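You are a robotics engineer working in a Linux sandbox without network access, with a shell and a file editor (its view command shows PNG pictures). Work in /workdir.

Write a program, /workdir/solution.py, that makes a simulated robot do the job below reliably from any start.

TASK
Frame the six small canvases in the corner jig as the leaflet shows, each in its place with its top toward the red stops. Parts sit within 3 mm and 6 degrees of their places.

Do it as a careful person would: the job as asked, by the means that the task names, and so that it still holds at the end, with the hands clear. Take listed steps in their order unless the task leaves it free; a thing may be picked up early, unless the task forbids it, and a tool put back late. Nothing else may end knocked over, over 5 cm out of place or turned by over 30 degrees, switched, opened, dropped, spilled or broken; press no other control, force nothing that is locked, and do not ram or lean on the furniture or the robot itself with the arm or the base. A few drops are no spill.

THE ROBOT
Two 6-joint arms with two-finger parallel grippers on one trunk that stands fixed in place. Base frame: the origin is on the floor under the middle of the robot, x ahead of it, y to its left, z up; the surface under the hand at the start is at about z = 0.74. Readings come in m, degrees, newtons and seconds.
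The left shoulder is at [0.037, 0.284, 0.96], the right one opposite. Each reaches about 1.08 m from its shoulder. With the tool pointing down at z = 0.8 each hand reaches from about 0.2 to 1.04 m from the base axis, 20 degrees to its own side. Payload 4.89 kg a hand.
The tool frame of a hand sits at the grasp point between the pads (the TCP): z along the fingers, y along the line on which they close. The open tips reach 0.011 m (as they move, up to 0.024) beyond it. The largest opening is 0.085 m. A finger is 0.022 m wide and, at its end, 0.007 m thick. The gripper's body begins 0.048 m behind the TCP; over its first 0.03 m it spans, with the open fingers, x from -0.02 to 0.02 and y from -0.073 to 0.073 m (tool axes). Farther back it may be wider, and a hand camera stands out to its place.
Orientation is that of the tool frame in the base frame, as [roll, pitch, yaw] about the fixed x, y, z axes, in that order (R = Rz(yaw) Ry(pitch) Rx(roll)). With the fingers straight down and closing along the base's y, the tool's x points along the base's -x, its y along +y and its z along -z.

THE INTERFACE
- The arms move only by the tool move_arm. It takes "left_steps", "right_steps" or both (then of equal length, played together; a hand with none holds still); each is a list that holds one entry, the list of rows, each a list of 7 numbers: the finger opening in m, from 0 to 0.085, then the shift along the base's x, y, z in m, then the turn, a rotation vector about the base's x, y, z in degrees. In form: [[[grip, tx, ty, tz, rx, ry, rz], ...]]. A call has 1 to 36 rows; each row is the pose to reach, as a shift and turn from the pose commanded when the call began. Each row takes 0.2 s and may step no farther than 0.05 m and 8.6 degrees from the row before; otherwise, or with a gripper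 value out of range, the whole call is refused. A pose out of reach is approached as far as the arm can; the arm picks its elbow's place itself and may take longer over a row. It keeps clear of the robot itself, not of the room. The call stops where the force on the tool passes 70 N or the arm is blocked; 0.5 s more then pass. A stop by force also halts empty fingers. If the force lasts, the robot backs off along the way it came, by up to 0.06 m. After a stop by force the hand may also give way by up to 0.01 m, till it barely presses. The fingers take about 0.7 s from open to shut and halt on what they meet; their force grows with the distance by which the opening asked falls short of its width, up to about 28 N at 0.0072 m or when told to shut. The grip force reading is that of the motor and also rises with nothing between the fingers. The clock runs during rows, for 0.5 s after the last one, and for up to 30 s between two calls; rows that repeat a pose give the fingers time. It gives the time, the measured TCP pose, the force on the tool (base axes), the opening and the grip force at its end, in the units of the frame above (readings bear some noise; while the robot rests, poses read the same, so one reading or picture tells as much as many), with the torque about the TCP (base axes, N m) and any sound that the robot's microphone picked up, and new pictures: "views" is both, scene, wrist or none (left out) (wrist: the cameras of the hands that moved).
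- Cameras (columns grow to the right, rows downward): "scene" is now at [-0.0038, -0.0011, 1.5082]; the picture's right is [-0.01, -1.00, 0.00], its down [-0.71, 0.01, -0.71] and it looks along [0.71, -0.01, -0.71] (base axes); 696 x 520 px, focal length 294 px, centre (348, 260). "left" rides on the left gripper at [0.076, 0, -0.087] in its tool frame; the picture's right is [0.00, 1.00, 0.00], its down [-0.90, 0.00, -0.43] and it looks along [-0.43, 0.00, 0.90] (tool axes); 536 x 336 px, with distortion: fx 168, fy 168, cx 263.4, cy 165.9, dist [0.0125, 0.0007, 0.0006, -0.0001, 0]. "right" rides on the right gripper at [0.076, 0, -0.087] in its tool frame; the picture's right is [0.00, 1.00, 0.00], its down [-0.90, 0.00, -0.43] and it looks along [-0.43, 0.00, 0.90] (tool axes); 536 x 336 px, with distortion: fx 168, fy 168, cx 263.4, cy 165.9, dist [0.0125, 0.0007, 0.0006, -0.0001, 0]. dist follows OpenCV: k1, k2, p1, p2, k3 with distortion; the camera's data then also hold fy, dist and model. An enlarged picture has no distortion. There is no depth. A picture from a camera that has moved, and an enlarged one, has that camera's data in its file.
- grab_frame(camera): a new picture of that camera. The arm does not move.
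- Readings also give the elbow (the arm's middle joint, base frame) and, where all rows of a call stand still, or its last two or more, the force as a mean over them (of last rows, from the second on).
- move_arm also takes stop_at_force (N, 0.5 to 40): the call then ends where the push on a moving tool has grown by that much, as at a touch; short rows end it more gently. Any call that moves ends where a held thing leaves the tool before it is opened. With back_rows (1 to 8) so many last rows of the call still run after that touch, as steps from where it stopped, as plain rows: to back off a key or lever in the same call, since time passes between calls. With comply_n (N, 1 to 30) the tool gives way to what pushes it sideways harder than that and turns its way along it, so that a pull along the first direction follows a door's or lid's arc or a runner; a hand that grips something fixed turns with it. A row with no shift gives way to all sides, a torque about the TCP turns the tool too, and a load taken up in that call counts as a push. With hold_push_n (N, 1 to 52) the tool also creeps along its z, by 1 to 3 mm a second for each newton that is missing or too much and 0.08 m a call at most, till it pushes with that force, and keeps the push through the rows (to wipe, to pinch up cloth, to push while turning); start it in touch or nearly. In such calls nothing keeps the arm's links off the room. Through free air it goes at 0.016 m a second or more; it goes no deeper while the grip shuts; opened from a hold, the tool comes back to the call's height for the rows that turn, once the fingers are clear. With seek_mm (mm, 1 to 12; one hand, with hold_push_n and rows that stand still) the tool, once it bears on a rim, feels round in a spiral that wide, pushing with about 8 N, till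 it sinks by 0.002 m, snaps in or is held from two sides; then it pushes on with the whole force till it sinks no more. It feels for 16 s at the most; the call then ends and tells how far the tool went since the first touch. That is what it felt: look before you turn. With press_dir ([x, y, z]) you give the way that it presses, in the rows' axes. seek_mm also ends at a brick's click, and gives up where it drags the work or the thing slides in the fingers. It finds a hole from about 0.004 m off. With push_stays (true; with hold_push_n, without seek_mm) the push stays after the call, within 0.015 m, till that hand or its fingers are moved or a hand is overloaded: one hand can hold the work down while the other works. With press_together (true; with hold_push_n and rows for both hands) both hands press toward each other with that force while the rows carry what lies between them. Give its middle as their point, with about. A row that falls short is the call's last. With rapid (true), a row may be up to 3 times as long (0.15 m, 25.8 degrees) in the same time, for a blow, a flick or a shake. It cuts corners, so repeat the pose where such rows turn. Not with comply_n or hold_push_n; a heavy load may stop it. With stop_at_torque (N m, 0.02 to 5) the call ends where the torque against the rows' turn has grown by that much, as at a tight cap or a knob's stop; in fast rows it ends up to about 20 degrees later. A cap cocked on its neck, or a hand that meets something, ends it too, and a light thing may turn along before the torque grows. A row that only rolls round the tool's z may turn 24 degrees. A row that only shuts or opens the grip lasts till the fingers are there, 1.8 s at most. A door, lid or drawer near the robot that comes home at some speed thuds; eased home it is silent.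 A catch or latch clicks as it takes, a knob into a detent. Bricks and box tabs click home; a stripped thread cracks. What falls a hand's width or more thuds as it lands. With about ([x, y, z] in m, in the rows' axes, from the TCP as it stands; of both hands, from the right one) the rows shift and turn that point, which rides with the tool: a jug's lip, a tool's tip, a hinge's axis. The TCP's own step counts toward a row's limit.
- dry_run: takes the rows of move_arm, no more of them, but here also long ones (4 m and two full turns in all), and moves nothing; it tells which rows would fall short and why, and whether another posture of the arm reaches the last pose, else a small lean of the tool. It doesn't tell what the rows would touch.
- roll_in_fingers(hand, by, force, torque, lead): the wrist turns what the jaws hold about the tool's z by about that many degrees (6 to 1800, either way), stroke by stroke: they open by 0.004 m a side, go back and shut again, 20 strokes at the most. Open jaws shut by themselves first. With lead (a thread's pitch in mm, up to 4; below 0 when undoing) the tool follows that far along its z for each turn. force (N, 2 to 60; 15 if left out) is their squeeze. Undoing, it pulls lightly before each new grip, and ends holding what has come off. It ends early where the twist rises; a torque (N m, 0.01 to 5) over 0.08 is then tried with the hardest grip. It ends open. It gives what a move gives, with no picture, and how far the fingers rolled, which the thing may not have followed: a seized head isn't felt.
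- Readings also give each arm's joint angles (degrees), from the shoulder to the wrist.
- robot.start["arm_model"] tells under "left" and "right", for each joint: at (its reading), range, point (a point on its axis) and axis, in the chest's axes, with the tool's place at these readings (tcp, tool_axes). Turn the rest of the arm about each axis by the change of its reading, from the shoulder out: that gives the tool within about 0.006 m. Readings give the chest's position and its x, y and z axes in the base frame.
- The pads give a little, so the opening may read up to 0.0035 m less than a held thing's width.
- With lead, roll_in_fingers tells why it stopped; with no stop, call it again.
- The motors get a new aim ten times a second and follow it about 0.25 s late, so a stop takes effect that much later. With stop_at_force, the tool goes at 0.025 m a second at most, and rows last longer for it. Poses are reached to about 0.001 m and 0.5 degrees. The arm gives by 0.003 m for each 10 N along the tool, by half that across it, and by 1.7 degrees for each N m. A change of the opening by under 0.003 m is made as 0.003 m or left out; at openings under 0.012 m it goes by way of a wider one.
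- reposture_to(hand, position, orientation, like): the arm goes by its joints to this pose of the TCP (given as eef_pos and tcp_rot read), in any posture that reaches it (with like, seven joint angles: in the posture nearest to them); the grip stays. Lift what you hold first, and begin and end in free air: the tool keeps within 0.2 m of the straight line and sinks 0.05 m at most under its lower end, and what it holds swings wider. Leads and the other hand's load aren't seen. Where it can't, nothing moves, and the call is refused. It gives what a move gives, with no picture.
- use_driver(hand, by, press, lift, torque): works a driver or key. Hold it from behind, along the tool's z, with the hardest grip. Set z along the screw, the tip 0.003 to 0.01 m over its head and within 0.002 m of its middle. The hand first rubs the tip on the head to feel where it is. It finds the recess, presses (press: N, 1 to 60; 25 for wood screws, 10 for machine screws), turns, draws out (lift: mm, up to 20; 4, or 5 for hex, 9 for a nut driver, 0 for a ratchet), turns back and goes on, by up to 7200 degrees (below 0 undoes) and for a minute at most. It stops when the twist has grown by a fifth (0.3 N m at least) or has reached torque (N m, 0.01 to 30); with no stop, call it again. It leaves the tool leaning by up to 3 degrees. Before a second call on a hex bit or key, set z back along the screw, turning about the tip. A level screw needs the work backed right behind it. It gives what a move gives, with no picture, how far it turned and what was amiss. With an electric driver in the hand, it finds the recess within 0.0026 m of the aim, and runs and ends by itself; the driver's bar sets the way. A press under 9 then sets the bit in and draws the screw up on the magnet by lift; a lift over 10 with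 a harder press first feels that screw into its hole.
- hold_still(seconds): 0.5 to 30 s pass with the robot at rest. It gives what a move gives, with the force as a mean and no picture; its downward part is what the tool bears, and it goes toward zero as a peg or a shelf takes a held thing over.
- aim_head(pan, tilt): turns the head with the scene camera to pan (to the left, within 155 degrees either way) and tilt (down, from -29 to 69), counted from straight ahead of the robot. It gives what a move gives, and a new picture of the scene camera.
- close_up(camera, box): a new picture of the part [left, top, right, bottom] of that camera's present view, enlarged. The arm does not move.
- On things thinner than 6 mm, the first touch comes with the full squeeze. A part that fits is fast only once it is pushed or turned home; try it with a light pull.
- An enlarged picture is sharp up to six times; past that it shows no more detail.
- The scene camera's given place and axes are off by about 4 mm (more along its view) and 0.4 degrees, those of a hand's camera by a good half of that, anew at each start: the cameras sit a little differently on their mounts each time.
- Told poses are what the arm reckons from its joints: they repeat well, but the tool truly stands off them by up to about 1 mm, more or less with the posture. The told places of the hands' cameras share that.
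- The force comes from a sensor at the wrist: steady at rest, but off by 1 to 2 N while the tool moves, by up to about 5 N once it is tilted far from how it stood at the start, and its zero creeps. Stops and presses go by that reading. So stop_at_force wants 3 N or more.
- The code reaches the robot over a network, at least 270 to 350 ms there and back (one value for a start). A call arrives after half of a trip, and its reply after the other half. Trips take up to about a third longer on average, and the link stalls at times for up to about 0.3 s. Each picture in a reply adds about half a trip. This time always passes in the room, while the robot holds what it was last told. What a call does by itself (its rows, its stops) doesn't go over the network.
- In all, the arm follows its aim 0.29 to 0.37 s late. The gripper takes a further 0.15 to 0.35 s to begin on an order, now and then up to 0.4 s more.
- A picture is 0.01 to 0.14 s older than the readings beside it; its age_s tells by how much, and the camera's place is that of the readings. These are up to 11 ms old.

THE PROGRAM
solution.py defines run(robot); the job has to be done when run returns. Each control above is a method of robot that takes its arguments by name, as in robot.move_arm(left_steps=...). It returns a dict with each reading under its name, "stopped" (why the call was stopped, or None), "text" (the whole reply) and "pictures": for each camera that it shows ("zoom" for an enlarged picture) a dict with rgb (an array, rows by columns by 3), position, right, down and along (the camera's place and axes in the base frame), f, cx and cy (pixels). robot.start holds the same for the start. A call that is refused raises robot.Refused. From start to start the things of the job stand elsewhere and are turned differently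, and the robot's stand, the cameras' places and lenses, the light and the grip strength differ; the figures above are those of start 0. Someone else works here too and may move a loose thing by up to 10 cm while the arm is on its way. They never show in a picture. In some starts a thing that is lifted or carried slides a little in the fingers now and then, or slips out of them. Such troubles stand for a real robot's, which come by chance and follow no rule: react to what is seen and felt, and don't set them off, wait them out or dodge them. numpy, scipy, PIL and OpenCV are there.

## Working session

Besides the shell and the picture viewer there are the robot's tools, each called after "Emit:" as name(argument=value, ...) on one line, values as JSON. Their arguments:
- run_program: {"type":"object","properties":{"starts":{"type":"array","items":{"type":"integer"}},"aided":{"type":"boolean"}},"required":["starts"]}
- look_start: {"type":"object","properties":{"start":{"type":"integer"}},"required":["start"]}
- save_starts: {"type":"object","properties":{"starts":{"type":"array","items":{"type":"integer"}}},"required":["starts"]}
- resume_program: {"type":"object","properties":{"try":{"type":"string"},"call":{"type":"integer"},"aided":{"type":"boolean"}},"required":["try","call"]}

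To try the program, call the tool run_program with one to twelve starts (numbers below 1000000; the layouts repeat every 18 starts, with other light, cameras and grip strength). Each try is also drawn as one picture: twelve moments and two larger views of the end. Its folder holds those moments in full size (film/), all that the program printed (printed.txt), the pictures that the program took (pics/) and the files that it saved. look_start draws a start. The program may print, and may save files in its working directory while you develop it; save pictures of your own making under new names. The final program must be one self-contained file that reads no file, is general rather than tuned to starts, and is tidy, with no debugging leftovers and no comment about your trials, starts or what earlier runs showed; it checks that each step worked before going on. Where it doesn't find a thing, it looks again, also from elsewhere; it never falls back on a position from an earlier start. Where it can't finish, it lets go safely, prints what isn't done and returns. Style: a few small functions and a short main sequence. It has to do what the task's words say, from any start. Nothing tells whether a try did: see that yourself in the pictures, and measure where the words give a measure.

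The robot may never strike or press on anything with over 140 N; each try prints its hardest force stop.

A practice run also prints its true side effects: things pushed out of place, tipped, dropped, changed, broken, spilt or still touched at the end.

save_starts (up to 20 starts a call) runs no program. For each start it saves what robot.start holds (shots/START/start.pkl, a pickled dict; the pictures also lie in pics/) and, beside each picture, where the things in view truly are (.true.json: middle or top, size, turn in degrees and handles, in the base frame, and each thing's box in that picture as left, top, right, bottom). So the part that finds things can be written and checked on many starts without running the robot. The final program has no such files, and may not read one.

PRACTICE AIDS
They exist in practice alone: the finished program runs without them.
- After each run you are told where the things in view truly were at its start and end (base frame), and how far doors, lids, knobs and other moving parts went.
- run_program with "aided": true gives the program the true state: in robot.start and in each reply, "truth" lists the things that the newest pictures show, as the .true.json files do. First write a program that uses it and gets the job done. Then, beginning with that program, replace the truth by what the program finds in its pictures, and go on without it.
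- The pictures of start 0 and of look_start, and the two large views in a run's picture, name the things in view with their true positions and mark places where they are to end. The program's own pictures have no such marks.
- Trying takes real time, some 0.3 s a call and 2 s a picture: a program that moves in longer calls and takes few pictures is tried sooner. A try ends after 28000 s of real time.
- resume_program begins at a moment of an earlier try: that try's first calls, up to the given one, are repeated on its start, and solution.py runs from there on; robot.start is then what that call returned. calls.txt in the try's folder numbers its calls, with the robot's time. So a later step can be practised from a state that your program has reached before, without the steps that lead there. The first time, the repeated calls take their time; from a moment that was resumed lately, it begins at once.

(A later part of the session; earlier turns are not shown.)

```bash
cd /workdir; cat > solution.py <<'E'
import numpy as np
def run(robot):
    def show():
        seen={}
        for r in (robot.grab_frame(camera='left'),robot.grab_frame(camera='scene')):
            for t in r['truth']:
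                if 'key' in t['name'] and t['centre'][1]>-.1: seen[tuple(t['centre'])]=(t.get('yaw'),t.get('tilt'))
        r=robot.hold_still(seconds=.5); print(seen,r['left_eef_pos'],r['left_tcp_rot'],r['left_gripper_width'],r['left_grip_force'])
    show()
    robot.move_arm(left_steps=[[[0,.008*i,-.035*i,0,0,0,0] for i in range(1,3)]]); show()
    robot.move_arm(left_steps=[[[.0226,.008*i,-.035*i,0,0,0,0] for i in range(1,3)]]); show()
E
sed -n 213,219p runs/027_start21/calls.txt; ls runs/027_start21/
```

```text
213 418.0 s move_arm
214 420.2 s move_arm
215 421.3 s move_arm
216 423.1 s move_arm
217 424.9 s move_arm
218 427.2 s move_arm
219 429.0 s move_arm
bench.pkl
calls.txt
film
film.png
fit001.jpg
fit002.jpg
fit003.jpg
fit004.jpg
fit005.jpg
fit006.jpg
fit007.jpg
fit008.jpg
fit009.jpg
fit010.jpg
fit011.jpg
fit012.jpg
fit013.jpg
fit014.jpg
fit015.jpg
fit016.jpg
fit017.jpg
fit018.jpg
fit019.jpg
fit020.jpg
fit021.jpg
fit022.jpg
fit023.jpg
fit024.jpg
fit025.jpg
fit026.jpg
fit027.jpg
fit028.jpg
fit029.jpg
fit030.jpg
fit031.jpg
fit032.jpg
fit033.jpg
fit034.jpg
fit035.jpg
fit036.jpg
fit037.jpg
fit038.jpg
fit039.jpg
fit040.jpg
fit041.jpg
fit042.jpg
fit043.jpg
fit044.jpg
fit045.jpg
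fit046.jpg
fit047.jpg
fit048.jpg
fit049.jpg
fit050.jpg
fit051.jpg
fit052.jpg
fit053.jpg
fit054.jpg
fit055.jpg
fit056.jpg
fit057.jpg
fit058.jpg
fit059.jpg
fit060.jpg
fit061.jpg
fit062.jpg
fit063.jpg
fit064.jpg
fit065.jpg
fit066.jpg
fit067.jpg
fit068.jpg
fit069.jpg
fit070.jpg
fit071.jpg
fit072.jpg
fit073.jpg
fit074.jpg
fit075.jpg
fit076.jpg
fit077.jpg
fit078.jpg
fit079.jpg
fit080.jpg
fit081.jpg
fit082.jpg
fit083.jpg
fit084.jpg
fit085.jpg
fit086.jpg
fit087.jpg
fit088.jpg
fit089.jpg
fit090.jpg
fit091.jpg
fit092.jpg
fit093.jpg
fit094.jpg
fit095.jpg
fit096.jpg
fit097.jpg
fit098.jpg
fit099.jpg
fit100.jpg
fit101.jpg
fit102.jpg
fit103.jpg
fit104.jpg
fit105.jpg
fit106.jpg
fit107.jpg
fit108.jpg
fit109.jpg
fit110.jpg
fit111.jpg
fit112.jpg
fit113.jpg
fit114.jpg
fit115.jpg
fit116.jpg
fit117.jpg
fit118.jpg
fit119.jpg
fit120.jpg
fit121.jpg
fit122.jpg
fit123.jpg
fit124.jpg
fit125.jpg
fit126.jpg
fit127.jpg
fit128.jpg
fit129.jpg
fit130.jpg
fit131.jpg
fit132.jpg
fit133.jpg
fit134.jpg
fit135.jpg
fit136.jpg
fit137.jpg
fit138.jpg
fit139.jpg
fit140.jpg
fit141.jpg
fit142.jpg
fit143.jpg
fit144.jpg
fit145.jpg
fit146.jpg
fit147.jpg
fit148.jpg
fit149.jpg
fit150.jpg
fit151.jpg
fit152.jpg
fit153.jpg
fit154.jpg
fit155.jpg
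fit156.jpg
fit157.jpg
fit158.jpg
fit159.jpg
fit160.jpg
fit161.jpg
fit162.jpg
fit163.jpg
fit164.jpg
fit165.jpg
fit166.jpg
fit167.jpg
fit168.jpg
fit169.jpg
fit170.jpg
fit171.jpg
fit172.jpg
fit173.jpg
fit174.jpg
fit175.jpg
fit176.jpg
fit177.jpg
fit178.jpg
fit179.jpg
fit180.jpg
fit181.jpg
fit182.jpg
fit183.jpg
fit184.jpg
fit185.jpg
fit186.jpg
fit187.jpg
fit188.jpg
fit189.jpg
fit190.jpg
fit191.jpg
fit192.jpg
fit193.jpg
fit194.jpg
fit195.jpg
fit196.jpg
fit197.jpg
fit198.jpg
fit199.jpg
fit200.jpg
fit201.jpg
fit202.jpg
fit203.jpg
fit204.jpg
fit205.jpg
fit206.jpg
fit207.jpg
fit208.jpg
fit209.jpg
fit210.jpg
fit211.jpg
fit212.jpg
fit213.jpg
fit214.jpg
fit215.jpg
fit216.jpg
fit217.jpg
fit218.jpg
fit219.jpg
fit220.jpg
fit221.jpg
fit222.jpg
fit223.jpg
fit224.jpg
fit225.jpg
fit226.jpg
fit227.jpg
fit228.jpg
fit229.jpg
fit230.jpg
fit231.jpg
fit232.jpg
fit233.jpg
fit234.jpg
fit235.jpg
fit236.jpg
fit237.jpg
fit238.jpg
fit239.jpg
fit240.jpg
fit241.jpg
fit242.jpg
fit243.jpg
fit244.jpg
fit245.jpg
fit246.jpg
fit247.jpg
fit248.jpg
fit249.jpg
fit250.jpg
fit251.jpg
fit252.jpg
fit253.jpg
fit254.jpg
fit255.jpg
fit256.jpg
fit257.jpg
fit258.jpg
fit259.jpg
fit260.jpg
fit261.jpg
fit262.jpg
fit263.jpg
fit264.jpg
fit265.jpg
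fit266.jpg
fit267.jpg
fit268.jpg
fit269.jpg
fit270.jpg
fit271.jpg
fit272.jpg
fit273.jpg
fit274.jpg
fit275.jpg
fit276.jpg
fit277.jpg
fit278.jpg
fit279.jpg
fit280.jpg
fit281.jpg
fit282.jpg
fit283.jpg
fit284.jpg
fit285.jpg
fit286.jpg
fit287.jpg
fit288.jpg
fit289.jpg
fit290.jpg
fit291.jpg
fit292.jpg
fit293.jpg
fit294.jpg
fit295.jpg
fit296.jpg
fit297.jpg
fit298.jpg
fit299.jpg
fit300.jpg
fit301.jpg
fit302.jpg
fit303.jpg
fit304.jpg
fit305.jpg
fit306.jpg
fit307.jpg
fit308.jpg
fit309.jpg
fit310.jpg
fit311.jpg
fit312.jpg
fit313.jpg
fit314.jpg
fit315.jpg
fit316.jpg
fit317.jpg
fit318.jpg
fit319.jpg
fit320.jpg
fit321.jpg
fit322.jpg
fit323.jpg
fit324.jpg
fit325.jpg
fit326.jpg
fit327.jpg
fit328.jpg
fit329.jpg
fit330.jpg
fit331.jpg
fit332.jpg
fit333.jpg
fit334.jpg
fit335.jpg
fit336.jpg
fit337.jpg
fit338.jpg
fit339.jpg
fit340.jpg
fit341.jpg
fit342.jpg
fit343.jpg
fit344.jpg
fit345.jpg
fit346.jpg
fit347.jpg
fit348.jpg
fit349.jpg
fit350.jpg
fit351.jpg
fit352.jpg
fit353.jpg
fit354.jpg
fit355.jpg
fit356.jpg
fit357.jpg
fit358.jpg
fit359.jpg
fit360.jpg
fit361.jpg
fit362.jpg
fit363.jpg
fit364.jpg
fit365.jpg
fit366.jpg
fit367.jpg
fit368.jpg
fit369.jpg
fit370.jpg
fit371.jpg
fit372.jpg
fit373.jpg
fit374.jpg
fit375.jpg
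fit376.jpg
fit377.jpg
fit378.jpg
fit379.jpg
fit380.jpg
fit381.jpg
fit382.jpg
fit383.jpg
fit384.jpg
fit385.jpg
fit386.jpg
fit387.jpg
fit388.jpg
fit389.jpg
fit390.jpg
fit391.jpg
fit392.jpg
fit393.jpg
fit394.jpg
fit395.jpg
fit396.jpg
fit397.jpg
fit398.jpg
fit399.jpg
fit400.jpg
fit401.jpg
fit402.jpg
fit403.jpg
fit404.jpg
fit405.jpg
fit406.jpg
fit407.jpg
fit408.jpg
fit409.jpg
fit410.jpg
fit411.jpg
fit412.jpg
fit413.jpg
fit414.jpg
fit415.jpg
fit416.jpg
fit417.jpg
fit418.jpg
fit419.jpg
fit420.jpg
fit421.jpg
fit422.jpg
fit423.jpg
fit424.jpg
fit425.jpg
fit426.jpg
fit427.jpg
fit428.jpg
fit429.jpg
fit430.jpg
fit431.jpg
fit432.jpg
fit433.jpg
fit434.jpg
fit435.jpg
fit436.jpg
fit437.jpg
fit438.jpg
fit439.jpg
fit440.jpg
fit441.jpg
fit442.jpg
fit443.jpg
fit444.jpg
fit445.jpg
fit446.jpg
fit447.jpg
fit448.jpg
fit449.jpg
fit450.jpg
fit451.jpg
fit452.jpg
fit453.jpg
fit454.jpg
fit455.jpg
fit456.jpg
fit457.jpg
fit458.jpg
fit459.jpg
fit460.jpg
fit461.jpg
fit462.jpg
fit463.jpg
fit464.jpg
fit465.jpg
fit466.jpg
fit467.jpg
fit468.jpg
fit469.jpg
fit470.jpg
fit471.jpg
fit472.jpg
fit473.jpg
fit474.jpg
fit475.jpg
fit476.jpg
fit477.jpg
fit478.jpg
fit479.jpg
fit480.jpg
fit481.jpg
fit482.jpg
fit483.jpg
fit484.jpg
fit485.jpg
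fit486.jpg
fit487.jpg
fit488.jpg
fit489.jpg
fit490.jpg
fit491.jpg
fit492.jpg
fit493.jpg
fit494.jpg
fit495.jpg
fit496.jpg
fit497.jpg
fit498.jpg
fit499.jpg
fit500.jpg
fit501.jpg
fit502.jpg
fit503.jpg
fit504.jpg
fit505.jpg
fit506.jpg
fit507.jpg
fit508.jpg
fit509.jpg
fit510.jpg
fit511.jpg
fit512.jpg
fit513.jpg
fit514.jpg
fit515.jpg
fit516.jpg
fit517.jpg
fit518.jpg
fit519.jpg
fit520.jpg
fit521.jpg
fit522.jpg
fit523.jpg
fit524.jpg
fit525.jpg
fit526.jpg
fit527.jpg
fit528.jpg
fit529.jpg
fit530.jpg
fit531.jpg
fit532.jpg
fit533.jpg
fit534.jpg
fit535.jpg
fit536.jpg
fit537.jpg
fit538.jpg
fit539.jpg
fit540.jpg
fit541.jpg
fit542.jpg
fit543.jpg
fit544.jpg
fit545.jpg
fit546.jpg
fit547.jpg
fit548.jpg
fit549.jpg
fit550.jpg
fit551.jpg
fit552.jpg
fit553.jpg
fit554.jpg
fit555.jpg
fit556.jpg
fit557.jpg
fit558.jpg
fit559.jpg
fit560.jpg
fit561.jpg
fit562.jpg
fit563.jpg
fit564.jpg
fit565.jpg
fit566.jpg
fit567.jpg
fit568.jpg
fit569.jpg
fit570.jpg
fit571.jpg
fit572.jpg
fit573.jpg
fit574.jpg
fit575.jpg
fit576.jpg
fit577.jpg
fit578.jpg
fit579.jpg
fit580.jpg
fit581.jpg
fit582.jpg
fit583.jpg
fit584.jpg
fit585.jpg
fit586.jpg
fit587.jpg
fit588.jpg
fit589.jpg
fit590.jpg
fit591.jpg
fit592.jpg
fit593.jpg
fit594.jpg
fit595.jpg
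fit596.jpg
fit597.jpg
fit598.jpg
fit599.jpg
fit600.jpg
fit601.jpg
fit602.jpg
fit603.jpg
fit604.jpg
fit605.jpg
fit606.jpg
fit607.jpg
fit608.jpg
fit609.jpg
fit610.jpg
fit611.jpg
fit612.jpg
fit613.jpg
fit614.jpg
fit615.jpg
fit616.jpg
fit617.jpg
fit618.jpg
fit619.jpg
fit620.jpg
fit621.jpg
fit622.jpg
fit623.jpg
fit624.jpg
fit625.jpg
fit626.jpg
fit627.jpg
fit628.jpg
fit629.jpg
fit630.jpg
fit631.jpg
fit632.jpg
fit633.jpg
fit634.jpg
fit635.jpg
fit636.jpg
fit637.jpg
fit638.jpg
fit639.jpg
fit640.jpg
fit641.jpg
fit642.jpg
fit643.jpg
fit644.jpg
fit645.jpg
fit646.jpg
fit647.jpg
fit648.jpg
fit649.jpg
fit650.jpg
fit651.jpg
fit652.jpg
fit653.jpg
fit654.jpg
fit655.jpg
fit656.jpg
fit657.jpg
fit658.jpg
fit659.jpg
fit660.jpg
fit661.jpg
fit662.jpg
fit663.jpg
fit664.jpg
fit665.jpg
fit666.jpg
fit667.jpg
fit668.jpg
fit669.jpg
fit670.jpg
fit671.jpg
fit672.jpg
fit673.jpg
fit674.jpg
fit675.jpg
fit676.jpg
fit677.jpg
fit678.jpg
fit679.jpg
fit680.jpg
fit681.jpg
fit682.jpg
fit683.jpg
fit684.jpg
fit685.jpg
fit686.jpg
fit687.jpg
fit688.jpg
fit689.jpg
fit690.jpg
fit691.jpg
fit692.jpg
fit693.jpg
fit694.jpg
fit695.jpg
fit696.jpg
fit697.jpg
fit698.jpg
fit699.jpg
fit700.jpg
fit701.jpg
fit702.jpg
fit703.jpg
fit704.jpg
fit705.jpg
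fit706.jpg
fit707.jpg
fit708.jpg
fit709.jpg
fit710.jpg
fit711.jpg
fit712.jpg
fit713.jpg
fit714.jpg
fit715.jpg
fit716.jpg
fit717.jpg
fit718.jpg
fit719.jpg
fit720.jpg
fit721.jpg
fit722.jpg
fit723.jpg
fit724.jpg
fit725.jpg
fit726.jpg
fit727.jpg
fit728.jpg
fit729.jpg
fit730.jpg
fit731.jpg
fit732.jpg
fit733.jpg
fit734.jpg
fit735.jpg
fit736.jpg
fit737.jpg
fit738.jpg
fit739.jpg
fit740.jpg
fit741.jpg
fit742.jpg
fit743.jpg
fit744.jpg
fit745.jpg
fit746.jpg
fit747.jpg
fit748.jpg
fit749.jpg
fit750.jpg
fit751.jpg
fit752.jpg
fit753.jpg
fit754.jpg
fit755.jpg
fit756.jpg
fit757.jpg
fit758.jpg
fit759.jpg
fit760.jpg
fit761.jpg
fit762.jpg
fit763.jpg
fit764.jpg
fit765.jpg
fit766.jpg
fit767.jpg
fit768.jpg
fit769.jpg
fit770.jpg
fit771.jpg
fit772.jpg
fit773.jpg
fit774.jpg
fit775.jpg
fit776.jpg
fit777.jpg
fit778.jpg
fit779.jpg
fit780.jpg
fit781.jpg
fit782.jpg
fit783.jpg
fit784.jpg
fit785.jpg
fit786.jpg
fit787.jpg
fit788.jpg
fit789.jpg
fit790.jpg
fit791.jpg
fit792.jpg
fit793.jpg
fit794.jpg
fit795.jpg
fit796.jpg
fit797.jpg
fit798.jpg
fit799.jpg
fit800.jpg
fit801.jpg
fit802.jpg
fit803.jpg
fit804.jpg
fit805.jpg
fit806.jpg
fit807.jpg
fit808.jpg
fit809.jpg
fit810.jpg
fit811.jpg
fit812.jpg
fit813.jpg
fit814.jpg
fit815.jpg
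fit816.jpg
fit817.jpg
fit818.jpg
fit819.jpg
fit820.jpg
fit821.jpg
fit822.jpg
fit823.jpg
fit824.jpg
fit825.jpg
fit826.jpg
fit827.jpg
fit828.jpg
fit829.jpg
fit830.jpg
fit831.jpg
fit832.jpg
fit833.jpg
fit834.jpg
fit835.jpg
fit836.jpg
fit837.jpg
fit838.jpg
fit839.jpg
fit840.jpg
fit841.jpg
fit842.jpg
fit843.jpg
fit844.jpg
fit845.jpg
fit846.jpg
fit847.jpg
fit848.jpg
fit849.jpg
fit850.jpg
fit851.jpg
fit852.jpg
fit853.jpg
fit854.jpg
fit855.jpg
fit856.jpg
fit857.jpg
fit858.jpg
fit859.jpg
fit860.jpg
fit861.jpg
fit862.jpg
fit863.jpg
fit864.jpg
fit865.jpg
fit866.jpg
fit867.jpg
fit868.jpg
fit869.jpg
fit870.jpg
fit871.jpg
fit872.jpg
fit873.jpg
fit874.jpg
fit875.jpg
fit876.jpg
fit877.jpg
fit878.jpg
fit879.jpg
fit880.jpg
fit881.jpg
fit882.jpg
fit883.jpg
fit884.jpg
fit885.jpg
fit886.jpg
fit887.jpg
fit888.jpg
pics
printed.txt
solution.py
views.pkl
```

Emit:
resume_program(try="027_start21", call=217, aided=true)

```text
start 21: the program ran to its end; ended at 435 s after 11 calls; force stops 0; side effects: none; picture: runs/030_start21/film.png
truly, at the start (base frame, m): long frame bar middle [0.73, 0.084, 0.752], turned 5.0 degrees; short frame bar middle [0.699, 0.162, 0.752], turned 4.0 degrees; long frame bar middle [0.716, -0.275, 0.752], turned 6.0 degrees; short frame bar middle [0.674, -0.375, 0.752], turned -3.0 degrees; bow tie key middle [0.863, -0.306, 0.747], turned -116.0 degrees; bow tie key middle [0.929, -0.526, 0.747], turned -17.0 degrees; bow tie key middle [0.995, 0.187, 0.747], turned -13.0 degrees; bow tie key middle [0.597, 0.234, 0.747], turned 22.0 degrees; mounting batten middle [0.695, 0.325, 0.748], turned 83.0 degrees; mounting batten middle [0.701, -0.461, 0.748], turned 2.0 degrees; dandelion canvas middle [0.739, -0.54, 0.751], turned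 -98.0 degrees; zebra canvas middle [0.888, -0.388, 0.748], turned 3.0 degrees; ladybird canvas middle [1.038, 0.264, 0.751], turned -145.0 degrees; leopard canvas middle [0.898, 0.21, 0.748], turned 27.0 degrees; ginkgo canvas middle [1.045, -0.442, 0.748], turned 146.0 degrees; knot canvas middle [0.804, 0.377, 0.75], turned 154.0 degrees
truly, at the end (base frame, m): long frame bar middle [0.844, -0.105, 0.761], turned 90.0 degrees; short frame bar middle [0.765, -0.011, 0.761], turned -180.0 degrees; long frame bar middle [0.686, -0.105, 0.761], turned -90.0 degrees; short frame bar middle [0.765, -0.2, 0.761], turned 0.0 degrees; bow tie key middle [0.863, -0.306, 0.747], turned -116.0 degrees; bow tie key middle [0.607, 0.123, 0.747], turned 73.0 degrees; mounting batten middle [0.695, 0.325, 0.748], turned 83.0 degrees; mounting batten middle [0.701, -0.461, 0.748], turned 2.0 degrees; dandelion canvas middle [0.739, -0.54, 0.751], turned -98.0 degrees; zebra canvas middle [0.888, -0.388, 0.748], turned 3.0 degrees; ladybird canvas middle [1.038, 0.264, 0.751], turned -145.0 degrees; leopard canvas middle [0.898, 0.21, 0.748], turned 27.0 degrees; ginkgo canvas middle [1.045, -0.442, 0.748], turned 146.0 degrees; knot canvas middle [0.804, 0.377, 0.75], turned 154.0 degrees; framing leaflet middle [1.011, -0.105, 0.873], turned -93.0 degrees
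{(0.599, 0.228, 0.792): (21.0, 0), (0.995, 0.187, 0.747): (-13.0, 0)} [0.5988, 0.2281, 0.8166] [-179.8, 0.0, -158.8] 0.0133 21.6
{(0.995, 0.187, 0.747): (-13.0, 0), (0.615, 0.158, 0.792): (21.0, 0)} [0.6145, 0.1578, 0.8164] [-179.8, 0.0, -158.8] 0.0133 21.8
{(0.607, 0.123, 0.747): (73.0, 90)} [0.6304, 0.0878, 0.8164] [-179.8, 0.0, -158.8] 0.0226 0.0
```

```bash
cd /workdir/dev; cp -r . /tmp/devbak 2>/dev/null; mkdir -p old4; cp p*.py old4/; python3 - <<'E'
import glob,re,numpy as np,collections
P=[];J=collections.defaultdict(list); Z=collections.defaultdict(list)
for d in sorted(glob.glob('/workdir/runs/02[2-7]*')):
    L=open(d+'/printed.txt').read().split('\n'); cur=''
    jz=[float(re.search(r', ([\d.]+)\]',l).group(1)) for l in L if l.startswith('JIG')]
    for i,l in enumerate(L):
        if re.match(r't\d+ #',l): cur=l
        kind='key' if 'key' in cur else 'bar' if 'bar' in cur else 'batten' if 'batten' in cur else 'canvas'
        if 'put_in' in l:
            Z[kind].append([float(x) for x in re.findall(r'-?\d+\.\d+',l)[:7]])
            if kind=='key' and jz:
                m=re.search(r'guard 8 z ([\d.]+) (\[.*?\])(.*)',L[i-1]); P.append((round((float(m.group(1))-jz[0]-.015-.0241)*1000,1),'stop' if m.group(3).strip() else 'free',Z[kind][-1][3]))
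        m=re.search(r'jaws ([\d.]+) asked ([\d.]+) F ([\d.]+)',l)
        if m: J[(kind,m.group(2))].append((float(m.group(1)),float(m.group(3))))
print(sorted(P))
for k,v in J.items(): v=np.array(v); print(k,len(v),np.percentile(v[:,0],[0,5,50,95,100]),np.percentile(v[:,1],[0,5,50,100]))
np.set_printoptions(suppress=True,precision=2)
for k,v in Z.items(): print(k,len(v)); print(np.percentile(v,[0,5,50,95,100],axis=0))
E
```

```text
[(-1.4, 'free', -0.6), (-1.2, 'free', 0.0), (-1.1, 'stop', -0.4), (-1.1, 'stop', 0.5), (-1.0, 'free', -1.2), (-0.9, 'free', -0.3), (-0.9, 'free', -0.2), (-0.9, 'free', 1.0), (-0.9, 'stop', 1.4), (-0.8, 'free', -0.3), (-0.8, 'free', 0.7), (-0.7, 'free', -0.2), (-0.6, 'free', 0.0), (-0.5, 'free', 0.6), (-0.5, 'free', 1.0), (-0.5, 'free', 1.5), (-0.5, 'stop', -0.2), (-0.5, 'stop', 0.0), (-0.5, 'stop', 0.2), (-0.5, 'stop', 0.9), (-0.5, 'stop', 0.9), (-0.5, 'stop', 1.0), (-0.4, 'stop', -0.5), (-0.4, 'stop', -0.3), (-0.4, 'stop', -0.1), (-0.4, 'stop', 0.5), (-0.4, 'stop', 0.9), (-0.4, 'stop', 0.9), (-0.4, 'stop', 1.7), (-0.4, 'stop', 1.8), (-0.3, 'free', 0.7), (-0.3, 'stop', 0.3), (-0.3, 'stop', 0.5), (-0.3, 'stop', 0.6), (-0.3, 'stop', 0.7), (-0.3, 'stop', 1.1), (-0.3, 'stop', 1.2), (-0.3, 'stop', 1.4), (-0.3, 'stop', 2.2), (-0.3, 'stop', 2.4), (-0.2, 'free', -0.8), (-0.2, 'free', 0.1), (-0.2, 'free', 0.9), (-0.2, 'free', 2.4), (-0.2, 'stop', 0.3), (-0.2, 'stop', 0.4), (-0.2, 'stop', 0.6), (-0.2, 'stop', 0.7), (-0.2, 'stop', 1.2), (-0.2, 'stop', 2.0), (-0.2, 'stop', 2.3), (-0.2, 'stop', 4.3), (-0.1, 'free', -0.7), (-0.1, 'free', 0.1), (-0.1, 'free', 0.4), (-0.1, 'free', 0.5), (-0.1, 'stop', 0.0), (-0.1, 'stop', 0.1), (-0.1, 'stop', 0.5), (-0.1, 'stop', 0.8), (-0.1, 'stop', 1.0), (-0.1, 'stop', 1.4), (-0.1, 'stop', 2.0), (-0.1, 'stop', 2.1), (0.0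, 'free', -0.4), (0.0, 'free', -0.1), (0.0, 'free', 0.2), (0.0, 'stop', 0.3), (-0.0, 'stop', 0.3), (0.0, 'stop', 0.8), (0.0, 'stop', 2.8), (0.1, 'stop', 1.7), (0.3, 'stop', 0.5), (0.4, 'stop', 0.0), (0.7, 'stop', 1.2), (4.2, 'stop', -0.5)]
('bar', '0.0') 103 [ 9.9  9.9 10.  10.1 11.2] [19.  20.  29.8 43.8]
('key', '0.0') 122 [ 0.  12.8 13.2 13.7 13.7] [17.8 19.9 29.7 44.2]
('key', '16.0') 25 [23.9  23.92 24.   24.18 24.5 ] [19.3  19.54 24.   42.1 ]
('batten', '41.4') 42 [49.1 49.1 49.2 49.3 49.3] [17.4  18.02 24.1  42.9 ]
('batten', '21.4') 18 [29.  29.  29.2 29.3 29.3] [17.9   18.495 24.05  42.6  ]
('canvas', '46.7') 174 [45.6   47.43  48.2   49.935 57.2  ] [ 0.    1.46  3.7  22.4 ]
('canvas', '66.7') 30 [62.4   67.16  68.05  69.775 70.4  ] [ 1.1    1.945  2.8   13.9  ]
bar 82
[[ 0.61 -1.   -1.4  -1.2  -0.9  -0.6  -0.3 ]
 [ 0.64 -0.8  -0.8  -1.   -0.8  -0.49 -0.2 ]
 [ 0.72 -0.1  -0.2  -0.2  -0.2   0.2   0.  ]
 [ 0.79  0.59  0.4   0.9   0.89  0.9   0.3 ]
 [ 0.8   0.8   0.7   1.8   1.3   1.9   0.4 ]]
key 76
[[ 0.54 -1.3  -1.1  -1.2  -3.8  -2.8  -1.3 ]
 [ 0.59 -0.8  -0.9  -0.53 -1.9  -0.93 -0.83]
 [ 0.68  0.1  -0.    0.55 -0.05 -0.2   0.  ]
 [ 0.78  1.    0.93  2.32  2.38  1.    1.1 ]
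 [ 0.8   1.2   2.1   4.3   4.3   1.5   1.8 ]]
batten 35
[[ 0.62 -1.   -1.5  -0.8  -0.4  -0.8  -0.3 ]
 [ 0.64 -0.53 -0.33 -0.36 -0.4  -0.4  -0.2 ]
 [ 0.71  0.1  -0.1   0.6   0.1   0.    0.  ]
 [ 0.78  0.73  0.53  2.24  0.83  0.43  0.2 ]
 [ 0.78  1.2   0.6   3.4   1.2   0.7   0.3 ]]
canvas 102
[[ 0.58 -0.9  -1.5  -2.7  -1.7  -2.3  -0.5 ]
 [ 0.64 -0.5  -0.8  -2.5  -0.89 -0.5  -0.2 ]
 [ 0.84 -0.1  -0.1  -1.8   0.55  0.    0.  ]
 [ 0.91  0.3   0.5  -1.01  1.69  0.4   0.2 ]
 [ 0.92  0.5   2.   -0.5   2.1   0.5   0.3 ]]
```

```bash
cd /workdir/dev; python3 - <<'E'
import glob,re,numpy as np,collections
for d in sorted(glob.glob('/workdir/runs/02[2-7]*')):
    L=open(d+'/printed.txt').read().split('\n'); cur=0
    jz=[float(re.search(r', ([\d.]+)\]',l).group(1)) for l in L if l.startswith('JIG')]
    for i,l in enumerate(L):
        if re.match(r't\d+ #',l): cur=i
        if 'put_in' in l and 'key' in L[cur] and jz:
            m=re.search(r'guard 8 z ([\d.]+) (\[.*?\])(.*)',L[i-1])
            if float(m.group(1))-jz[0]-.0391>.003: print(d); print('\n'.join(x[:130] for x in L[cur:i+2]))
E
cat t_why.py t_mc2.py | head -70
```

```text
/workdir/runs/024_start17
t286 #158 bow tie key left from [0.654, 0.328] w 13.6 lean 0 skew 0 to [0.071, -0.087]  
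   fit49 sight 0.66 [-0.4 0.2 -0.1|0.0 0.0 -1.0] f844
   #164 guard 6 z 0.7710 [0.0, 0.4, -0.4]  
   jaws 13.3 asked 0.0 F 25.2
   fit50 measure_hold 0.69 [-0.4 0.1 -0.5|0.2 -0.9 -0.1] f401
   fit51 measure_hold 0.71 [-0.6 0.2 -0.8|0.8 -0.9 -0.2] f401
   fit52 measure_seat 0.62 [0.6 -0.7 0.2|0.0 0.0 -0.0] f401
   fit53 measure_seat 0.49 [-0.0 0.7 -0.1|0.0 0.0 -0.3] f401
   fit54 measure_hold 0.57 [-0.1 -0.0 -0.1|-0.0 0.2 0.1] f715
   fit55 measure_hold 0.57 [-0.1 -0.0 -0.1|0.0 0.2 0.1] f715
   #175 guard 8 z 0.7961 [-0.3, 0.2, -0.1]  
   #176 guard 12 z 0.7875 [-1.5, 1.3, 5.1]  
   #181 guard 8 z 0.7925 [0.1, 0.3, -0.6]  the force on the tool changed by as muc 
   fit56 put_in 0.70 [-0.7 0.8 -0.5|-0.9 1.5 -0.3] f870
t332 #185 bow tie key right from [0.706, -0.535] w 13.6 lean 36 skew -10 to [0.039, -0.184] STAGE 
from t_mc import *
np.set_printoptions(suppress=True,precision=3)
for seed in map(int,sys.argv[1:]):
    b=shuffled(seed%18,seed); log=simulate(b); seats=next(filter(None,map(b.empty,STEPS)))
    for p in [p for p in b.loose() if any(s.takes(p) for s in seats)]:
        o=Obstacles(b,p); C=Counter(); best={}
        for h,a in itertools.product(holds_for(p.kind),b.arms[1:]):
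            t=p.at@h.tool; f=a.wrist(t[:3,3],t[:3,2])[0]; x,y,z=f-[*b.low,TABLE_Z]
            m=dict(reach=a.REACH-np.linalg.norm(f-a.base),hover=a.REACH-np.linalg.norm(f+[0,0,HOVER]-a.base),roll=(168-abs(a.coordinates(t)[6]))/1000,wall=y-.046,low=z-.1,room=o.headroom(apply(t,np.vstack([gripper_shape(round(h.opening,3)).points,WRIST.points])))-.0015)
            bad=[k for k in m if m[k]<0]; C[len(bad)==0]+=1
            if len(bad)==1 and m[bad[0]]>best.get(bad[0],(-9,))[0]: best[bad[0]]=(round(m[bad[0]],3),h.grip.width,round(np.arcsin(h.tool[2,0])/DEG),h.skew)
        print(seed,p.motif or p.kind.name,'at',p.at[:2,3],round(yaw_of(p.at)),'to wall %.3f'%(p.at[1,3]-b.low[1]),'leaf',(inv(b.leaflet)@p.at)[:2,3],'ok',C[True],{k:tuple(map(float,v)) for k,v in best.items()})
from t_mc import *
import re
for seed in map(int,sys.argv[1:]):
    t0=time.time(); log=simulate(shuffled(seed%18,seed)); print(seed,round(time.time()-t0),[l[:24] for l in log if re.search(r'FAIL|NOROUTE|c-?\d|s-?30',l)],flush=True)
```

```bash
cd /workdir/dev; cat t_mc.py t_plan.py ed.py
```

```text
from t_plan import *
def shuffled(s,seed,shift=0.04):
    b=bench_for(s); r=np.random.default_rng(seed)
    for p in b.parts:
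        small=p.kind in(KEY,CANVAS)
        for _ in range(60):
            at=pose(*(p.at[:2,3]+r.uniform(-1,1,2)*(shift if small else shift/2)),TABLE_Z,yaw_of(p.at)+r.uniform(-1,1)*(180 if small else 10))
            P=apply(at,p.kind.shape.corners)[:,:2]
            if not(np.all(P>b.low+.008) and np.all(P<b.high-.03)) or at[0,3]>b.jig[0,3]+.31: continue
            grown=cv2.convexHull(np.float32(np.vstack([P+d for d in circle(.012,0,0)])/MM))
            others=[footprint(q.kind.shape,q.at) for q in b.parts if q is not p]+[footprint(JIG.shape,b.jig),footprint(LEAFLET,b.leaflet)]
            if all(overlap(grown,o)<1e-6 for o in others): p.at=at; break
    return b
if __name__=='__main__':
    for seed in range(int(sys.argv[1]),int(sys.argv[2])):
        b=shuffled(seed%18,seed); log=simulate(b); bad=[l for l in log if 'FAIL' in l or 'NOROUTE' in l]
        if bad:
            left=[(p.motif or p.kind.name,p.at[:2,3].round(3).tolist(),round(yaw_of(p.at))) for p in b.loose()]
            print(seed,'jig',b.jig[:2,3].round(3).tolist(),'edge',b.low.round(3).tolist(),bad[0][:22],left[:3],flush=True)
    print('done')
import time, sys, pickle, os
exec(''.join(open(f).read() for f in ('p1_shapes.py','p2_vision.py','p3_arm.py','p4_plan.py')))
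from data import *
class R: start=pickle.load(open('/workdir/shots/0/start.pkl','rb'))
def bench_for(s):
    f=f'/tmp/bench{s}.pkl'
    if not os.path.exists(f):
        D=survey(s); full=View(D['full'],told_pose(D['full'])); v=View(stitch(D['tiles']),told_pose(D['tiles'][0]))
        low,high=find_table(full); jig=find_jig(v,low,high); lf,_=fit(full,LEAFLET,jig@pose(.16,0,-PLATE),leeway(70,130,rz=8))
        v.blockers=[(LEAFLET_SHADE,lf)]
        F=find_parts(v,Finder(v,low-.03,high+.03),[q.kind for q in SEATS],[footprint(JIG.shape,jig)])
        P=[]
        for k,at in F:
            t=min(D['truth'],key=lambda t:np.linalg.norm(at[:2,3]-t['centre'][:2])); m=None
            if k is CANVAS:
                m=t['name'].split()[0]
                if abs(wrap(yaw_of(at)-t['yaw']))>90: at=at@pose(yaw=180)
            at[2,3]=TABLE_Z; P.append((k.name,at,m))
        pickle.dump((low,high,jig,lf,P),open(f,'wb'))
    b=Bench(R); b.low,b.high,b.jig,b.leaflet,P=pickle.load(open(f,'rb'))
    b.relief=relief_of(b)
    K={k.name:k for k in (LONG_BAR,SHORT_BAR,KEY,BATTEN,CANVAS)}
    b.parts=[Part(K[n],at,None,m) for n,at,m in P]
    for a in b.arms: a.tool=a.home
    return b
def simulate(b,verbose=False):
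    log=[]
    for step in STEPS:
        for _ in range(14):
            seats=[q for q in step if not b.in_seat(q)]
            if not seats: break
            try: m=next_move(b)
            except Setback as e:
                log.append('FAIL '+str(e)+str([p.at[:2,3].round(3) for p in b.parts if not p.seat and any(q.takes(p) for q in seats)])); break
            a=m.arm; g,a.opening=m.part.at@m.hold.tool,m.hold.opening; lean=round(np.arcsin(m.hold.tool[2,0])/DEG); tag=''
            for o in b.arms:
                if o is not a: o.tool=o.home
            try:
                r=route(Obstacles(b),a,raised(g,HOVER)); a.tool=raised(g,HOVER); a.opening=m.hold.grip.width*MM
                a.load=Load(m.part,inv(m.hold.tool),0); r2=route(Obstacles(b,m.part),a,raised(m.goal@m.hold.tool,HOVER)); a.load=None
                tag='v'*(len(r2)-3)
            except Setback as e: tag='NOROUTE'
            a.tool=raised(m.goal@m.hold.tool,HOVER); m.part.at=m.goal; m.part.seat=m.seat
            log.append((m.part.motif or m.part.kind.name)[:3]+a.side[0].upper()+('%+d'%lean if lean else '')+('s%d'%m.hold.skew if m.hold.skew else '')+('c%d'%round(np.arcsin(m.hold.tool[2,1])/DEG) if abs(m.hold.tool[2,1])>.01 else '')+tag+('' if m.seat else '>'))
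    return log
if __name__=='__main__':
    for s in map(int,sys.argv[1:]):
        b=bench_for(s); t0=time.time(); log=simulate(b); print(s,round(time.time()-t0),'leaf',(inv(b.jig)@b.leaflet)[0,3].round(3),' '.join(log),flush=True)
def sub(f,a,b):
    s=open(f).read(); assert s.count(a)==1,(f,a,s.count(a)); open(f,'w').write(s.replace(a,b))
def between(f,a,b,new):
    s=open(f).read(); assert s.count(a)==1,(f,a,s.count(a)); i=s.index(a); j=s.index(b,i+1) if b else len(s); open(f,'w').write(s[:i]+new+s[j:])
```

```bash
cd /workdir/dev; python3 - <<'E'
import glob,re,numpy as np,collections
for d in sorted(glob.glob('/workdir/runs/02[2-7]*')):
    L=open(d+'/printed.txt').read().split('\n'); cur=''
    for i,l in enumerate(L[:-1]):
        if re.match(r't\d+ #',l): cur=l
        if 'measure_hold' in l and 'measure_hold' in L[i+1] :
            a,b=[np.array([float(x) for x in re.findall(r'-?\d+\.\d+',m)[:7]]) for m in (l,L[i+1])]
            if b[0]>a[0]+.04 or a[0]<.5: print(d[-11:],cur.split(' from')[0][-22:],a,b)
E
```

```text
/022_start5 t805 #451 ginkgo right [ 0.66 -0.    0.3  -0.2   1.1  -0.1   0.1 ] [ 0.75  0.    0.2  -0.7   0.5  -0.1   0.1 ]
/023_start0 60 #85 short bar right [ 0.58 -0.    0.1  -1.6   0.3   2.1   0.1 ] [ 0.7 -0.1 -0.4 -5.3 -0.5  0.3  0.1]
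/023_start0  #188 bow tie key left [ 0.56  0.6   0.4   0.2   0.   -0.7  -0.  ] [ 0.63  1.1   0.6  -1.8   0.7   1.7   0.5 ]
023_start10  #107 bow tie key left [ 0.61  0.9   0.8   0.    0.   -0.    0.  ] [ 0.69  0.4   0.8  -1.7   0.2  -1.6   0.2 ]
023_start10  #161 bow tie key left [ 0.68 -0.3   0.4  -0.7   0.1  -1.2   0.3 ] [ 0.73  0.7   0.6  -2.8   0.8  -0.3   0.5 ]
023_start10 #213 bow tie key right [ 0.61 -0.8   0.4   0.2   0.   -0.3  -0.1 ] [ 0.67 -0.    0.4  -2.3  -0.1   2.1  -0.3 ]
023_start10 9 #357 dandelion right [ 0.5  1.4 -1.5 -1.   1.8  0.   0. ] [ 0.81  0.2   1.1  -8.8   0.5  -0.8  -0.4 ]
023_start10 85 #430 ladybird right [ 0.69  0.1   0.5  -0.1   1.3  -0.4  -0.1 ] [ 0.8 -0.   0.5 -0.9  0.7 -0.4  0.1]
/023_start6 #191 bow tie key right [ 0.68 -0.1  -0.2   0.4  -0.   -0.4  -0.1 ] [ 0.73 -0.8  -0.3  -1.9  -0.3  -2.7   0.1 ]
/023_start6 t644 #332 zebra right [ 0.63 -0.1  -0.5  -0.4  -1.1   0.2  -0.2 ] [ 0.75  0.   -0.5  -1.   -0.5  -0.6  -0.  ]
/023_start6 4 #406 dandelion right [ 0.63 -0.2   0.5  -0.3   1.2   0.2   0.1 ] [ 0.71 -0.2   0.6  -1.    0.7   0.6   0.1 ]
/023_start7 #113 bow tie key right [ 0.67  0.5   0.7  -0.    0.1  -1.3  -0.1 ] [ 0.73  0.8   1.   -0.3   1.3  -1.9   0.3 ]
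/023_start7 #195 bow tie key right [ 0.67 -0.3   0.1   0.2   0.   -0.7   0.4 ] [ 0.73  0.4   0.1  -1.7   0.2   0.6   0.2 ]
/023_start7 t582 #321 zebra right [ 0.85 -0.5  -1.1  -1.1  -1.2  -0.1   0.1 ] [ 0.9 -0.5 -1.3 -1.3 -1.3 -0.4  0.2]
/023_start7 84 #380 ladybird right [ 0.83 -0.2   1.3  -2.7   1.3   0.1  -0.3 ] [ 0.88 -0.3   1.6  -3.2   1.7   0.4  -0.1 ]
/023_start8 163 #86 short bar left [ 0.47  0.4   0.3  -1.7   0.3  -3.4   0.1 ] [ 0.62  0.2  -0.1  -6.8   0.4   0.3   0.1 ]
/023_start8  #178 bow tie key left [ 0.63 -0.4   0.1  -0.2   0.1  -1.2   0.2 ] [ 0.71  0.9   0.1  -3.    0.2   0.3   0.2 ]
/023_start9 187 #85 long bar right [ 0.58 -0.7   0.2  -1.1   0.4   1.8   0.  ] [ 0.7 -0.9  0.2 -4.7  0.6 -0.9  0. ]
024_start14 01 #271 ladybird right [ 0.66 -0.1   0.6  -1.1   2.2   0.1   0.3 ] [ 0.75 -0.2   0.8  -0.9   1.1   0.2   0.2 ]
024_start14 t789 #427 ginkgo right [ 0.49 -0.5   1.8  -2.6   4.6   0.   -1.  ] [ 0.35 -0.3   5.3   6.6  25.2   0.2  -1.9 ]
024_start15  #106 bow tie key left [ 0.69 -0.5  -0.2  -0.4   0.   -0.9   0.2 ] [ 0.74  0.4  -0.1  -2.3   0.5   0.3   0.5 ]
025_start12 16 #511 ladybird right [ 0.76 -0.1   1.4  -2.7   0.7  -0.2  -0.2 ] [ 0.81  0.    1.8  -3.3   1.1  -1.   -0.3 ]
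025_start20  #299 bow tie key left [ 0.7 -1.   0.   0.4 -0.1 -0.4 -0. ] [ 0.75 -0.5  -0.2  -1.4  -0.8   1.3  -0.1 ]
025_start20 6 #537 dandelion right [ 0.66  0.7   0.7   0.5   4.   -0.4  -1.  ] [ 0.77  0.1   0.5  -0.8   0.4   0.4  -0.1 ]
027_start21 1 #156 short bar right [ 0.43 -1.9  -0.3   0.5  -0.1   0.6  -0.2 ] [ 0.72 -0.3  -0.3   4.   -0.2   3.3   0.  ]
027_start23 t741 #378 batten left [ 0.55  1.7  -0.1  -2.   -0.   -0.6   0.  ] [ 0.69  0.3  -0.1  -4.   -0.1   0.7   0.  ]
027_start31  #230 bow tie key left [ 0.7  0.1  0.1  0.4 -0.2 -0.3 -0.2] [ 0.78  0.7  -0.1  -1.4  -0.9   1.5  -0.4 ]
027_start34 10 #223 long bar right [ 0.51 -0.4   0.2  -0.9   0.3   2.3   0.1 ] [ 0.62  1.    0.5  -5.2   1.1   1.   -0.3 ]
```

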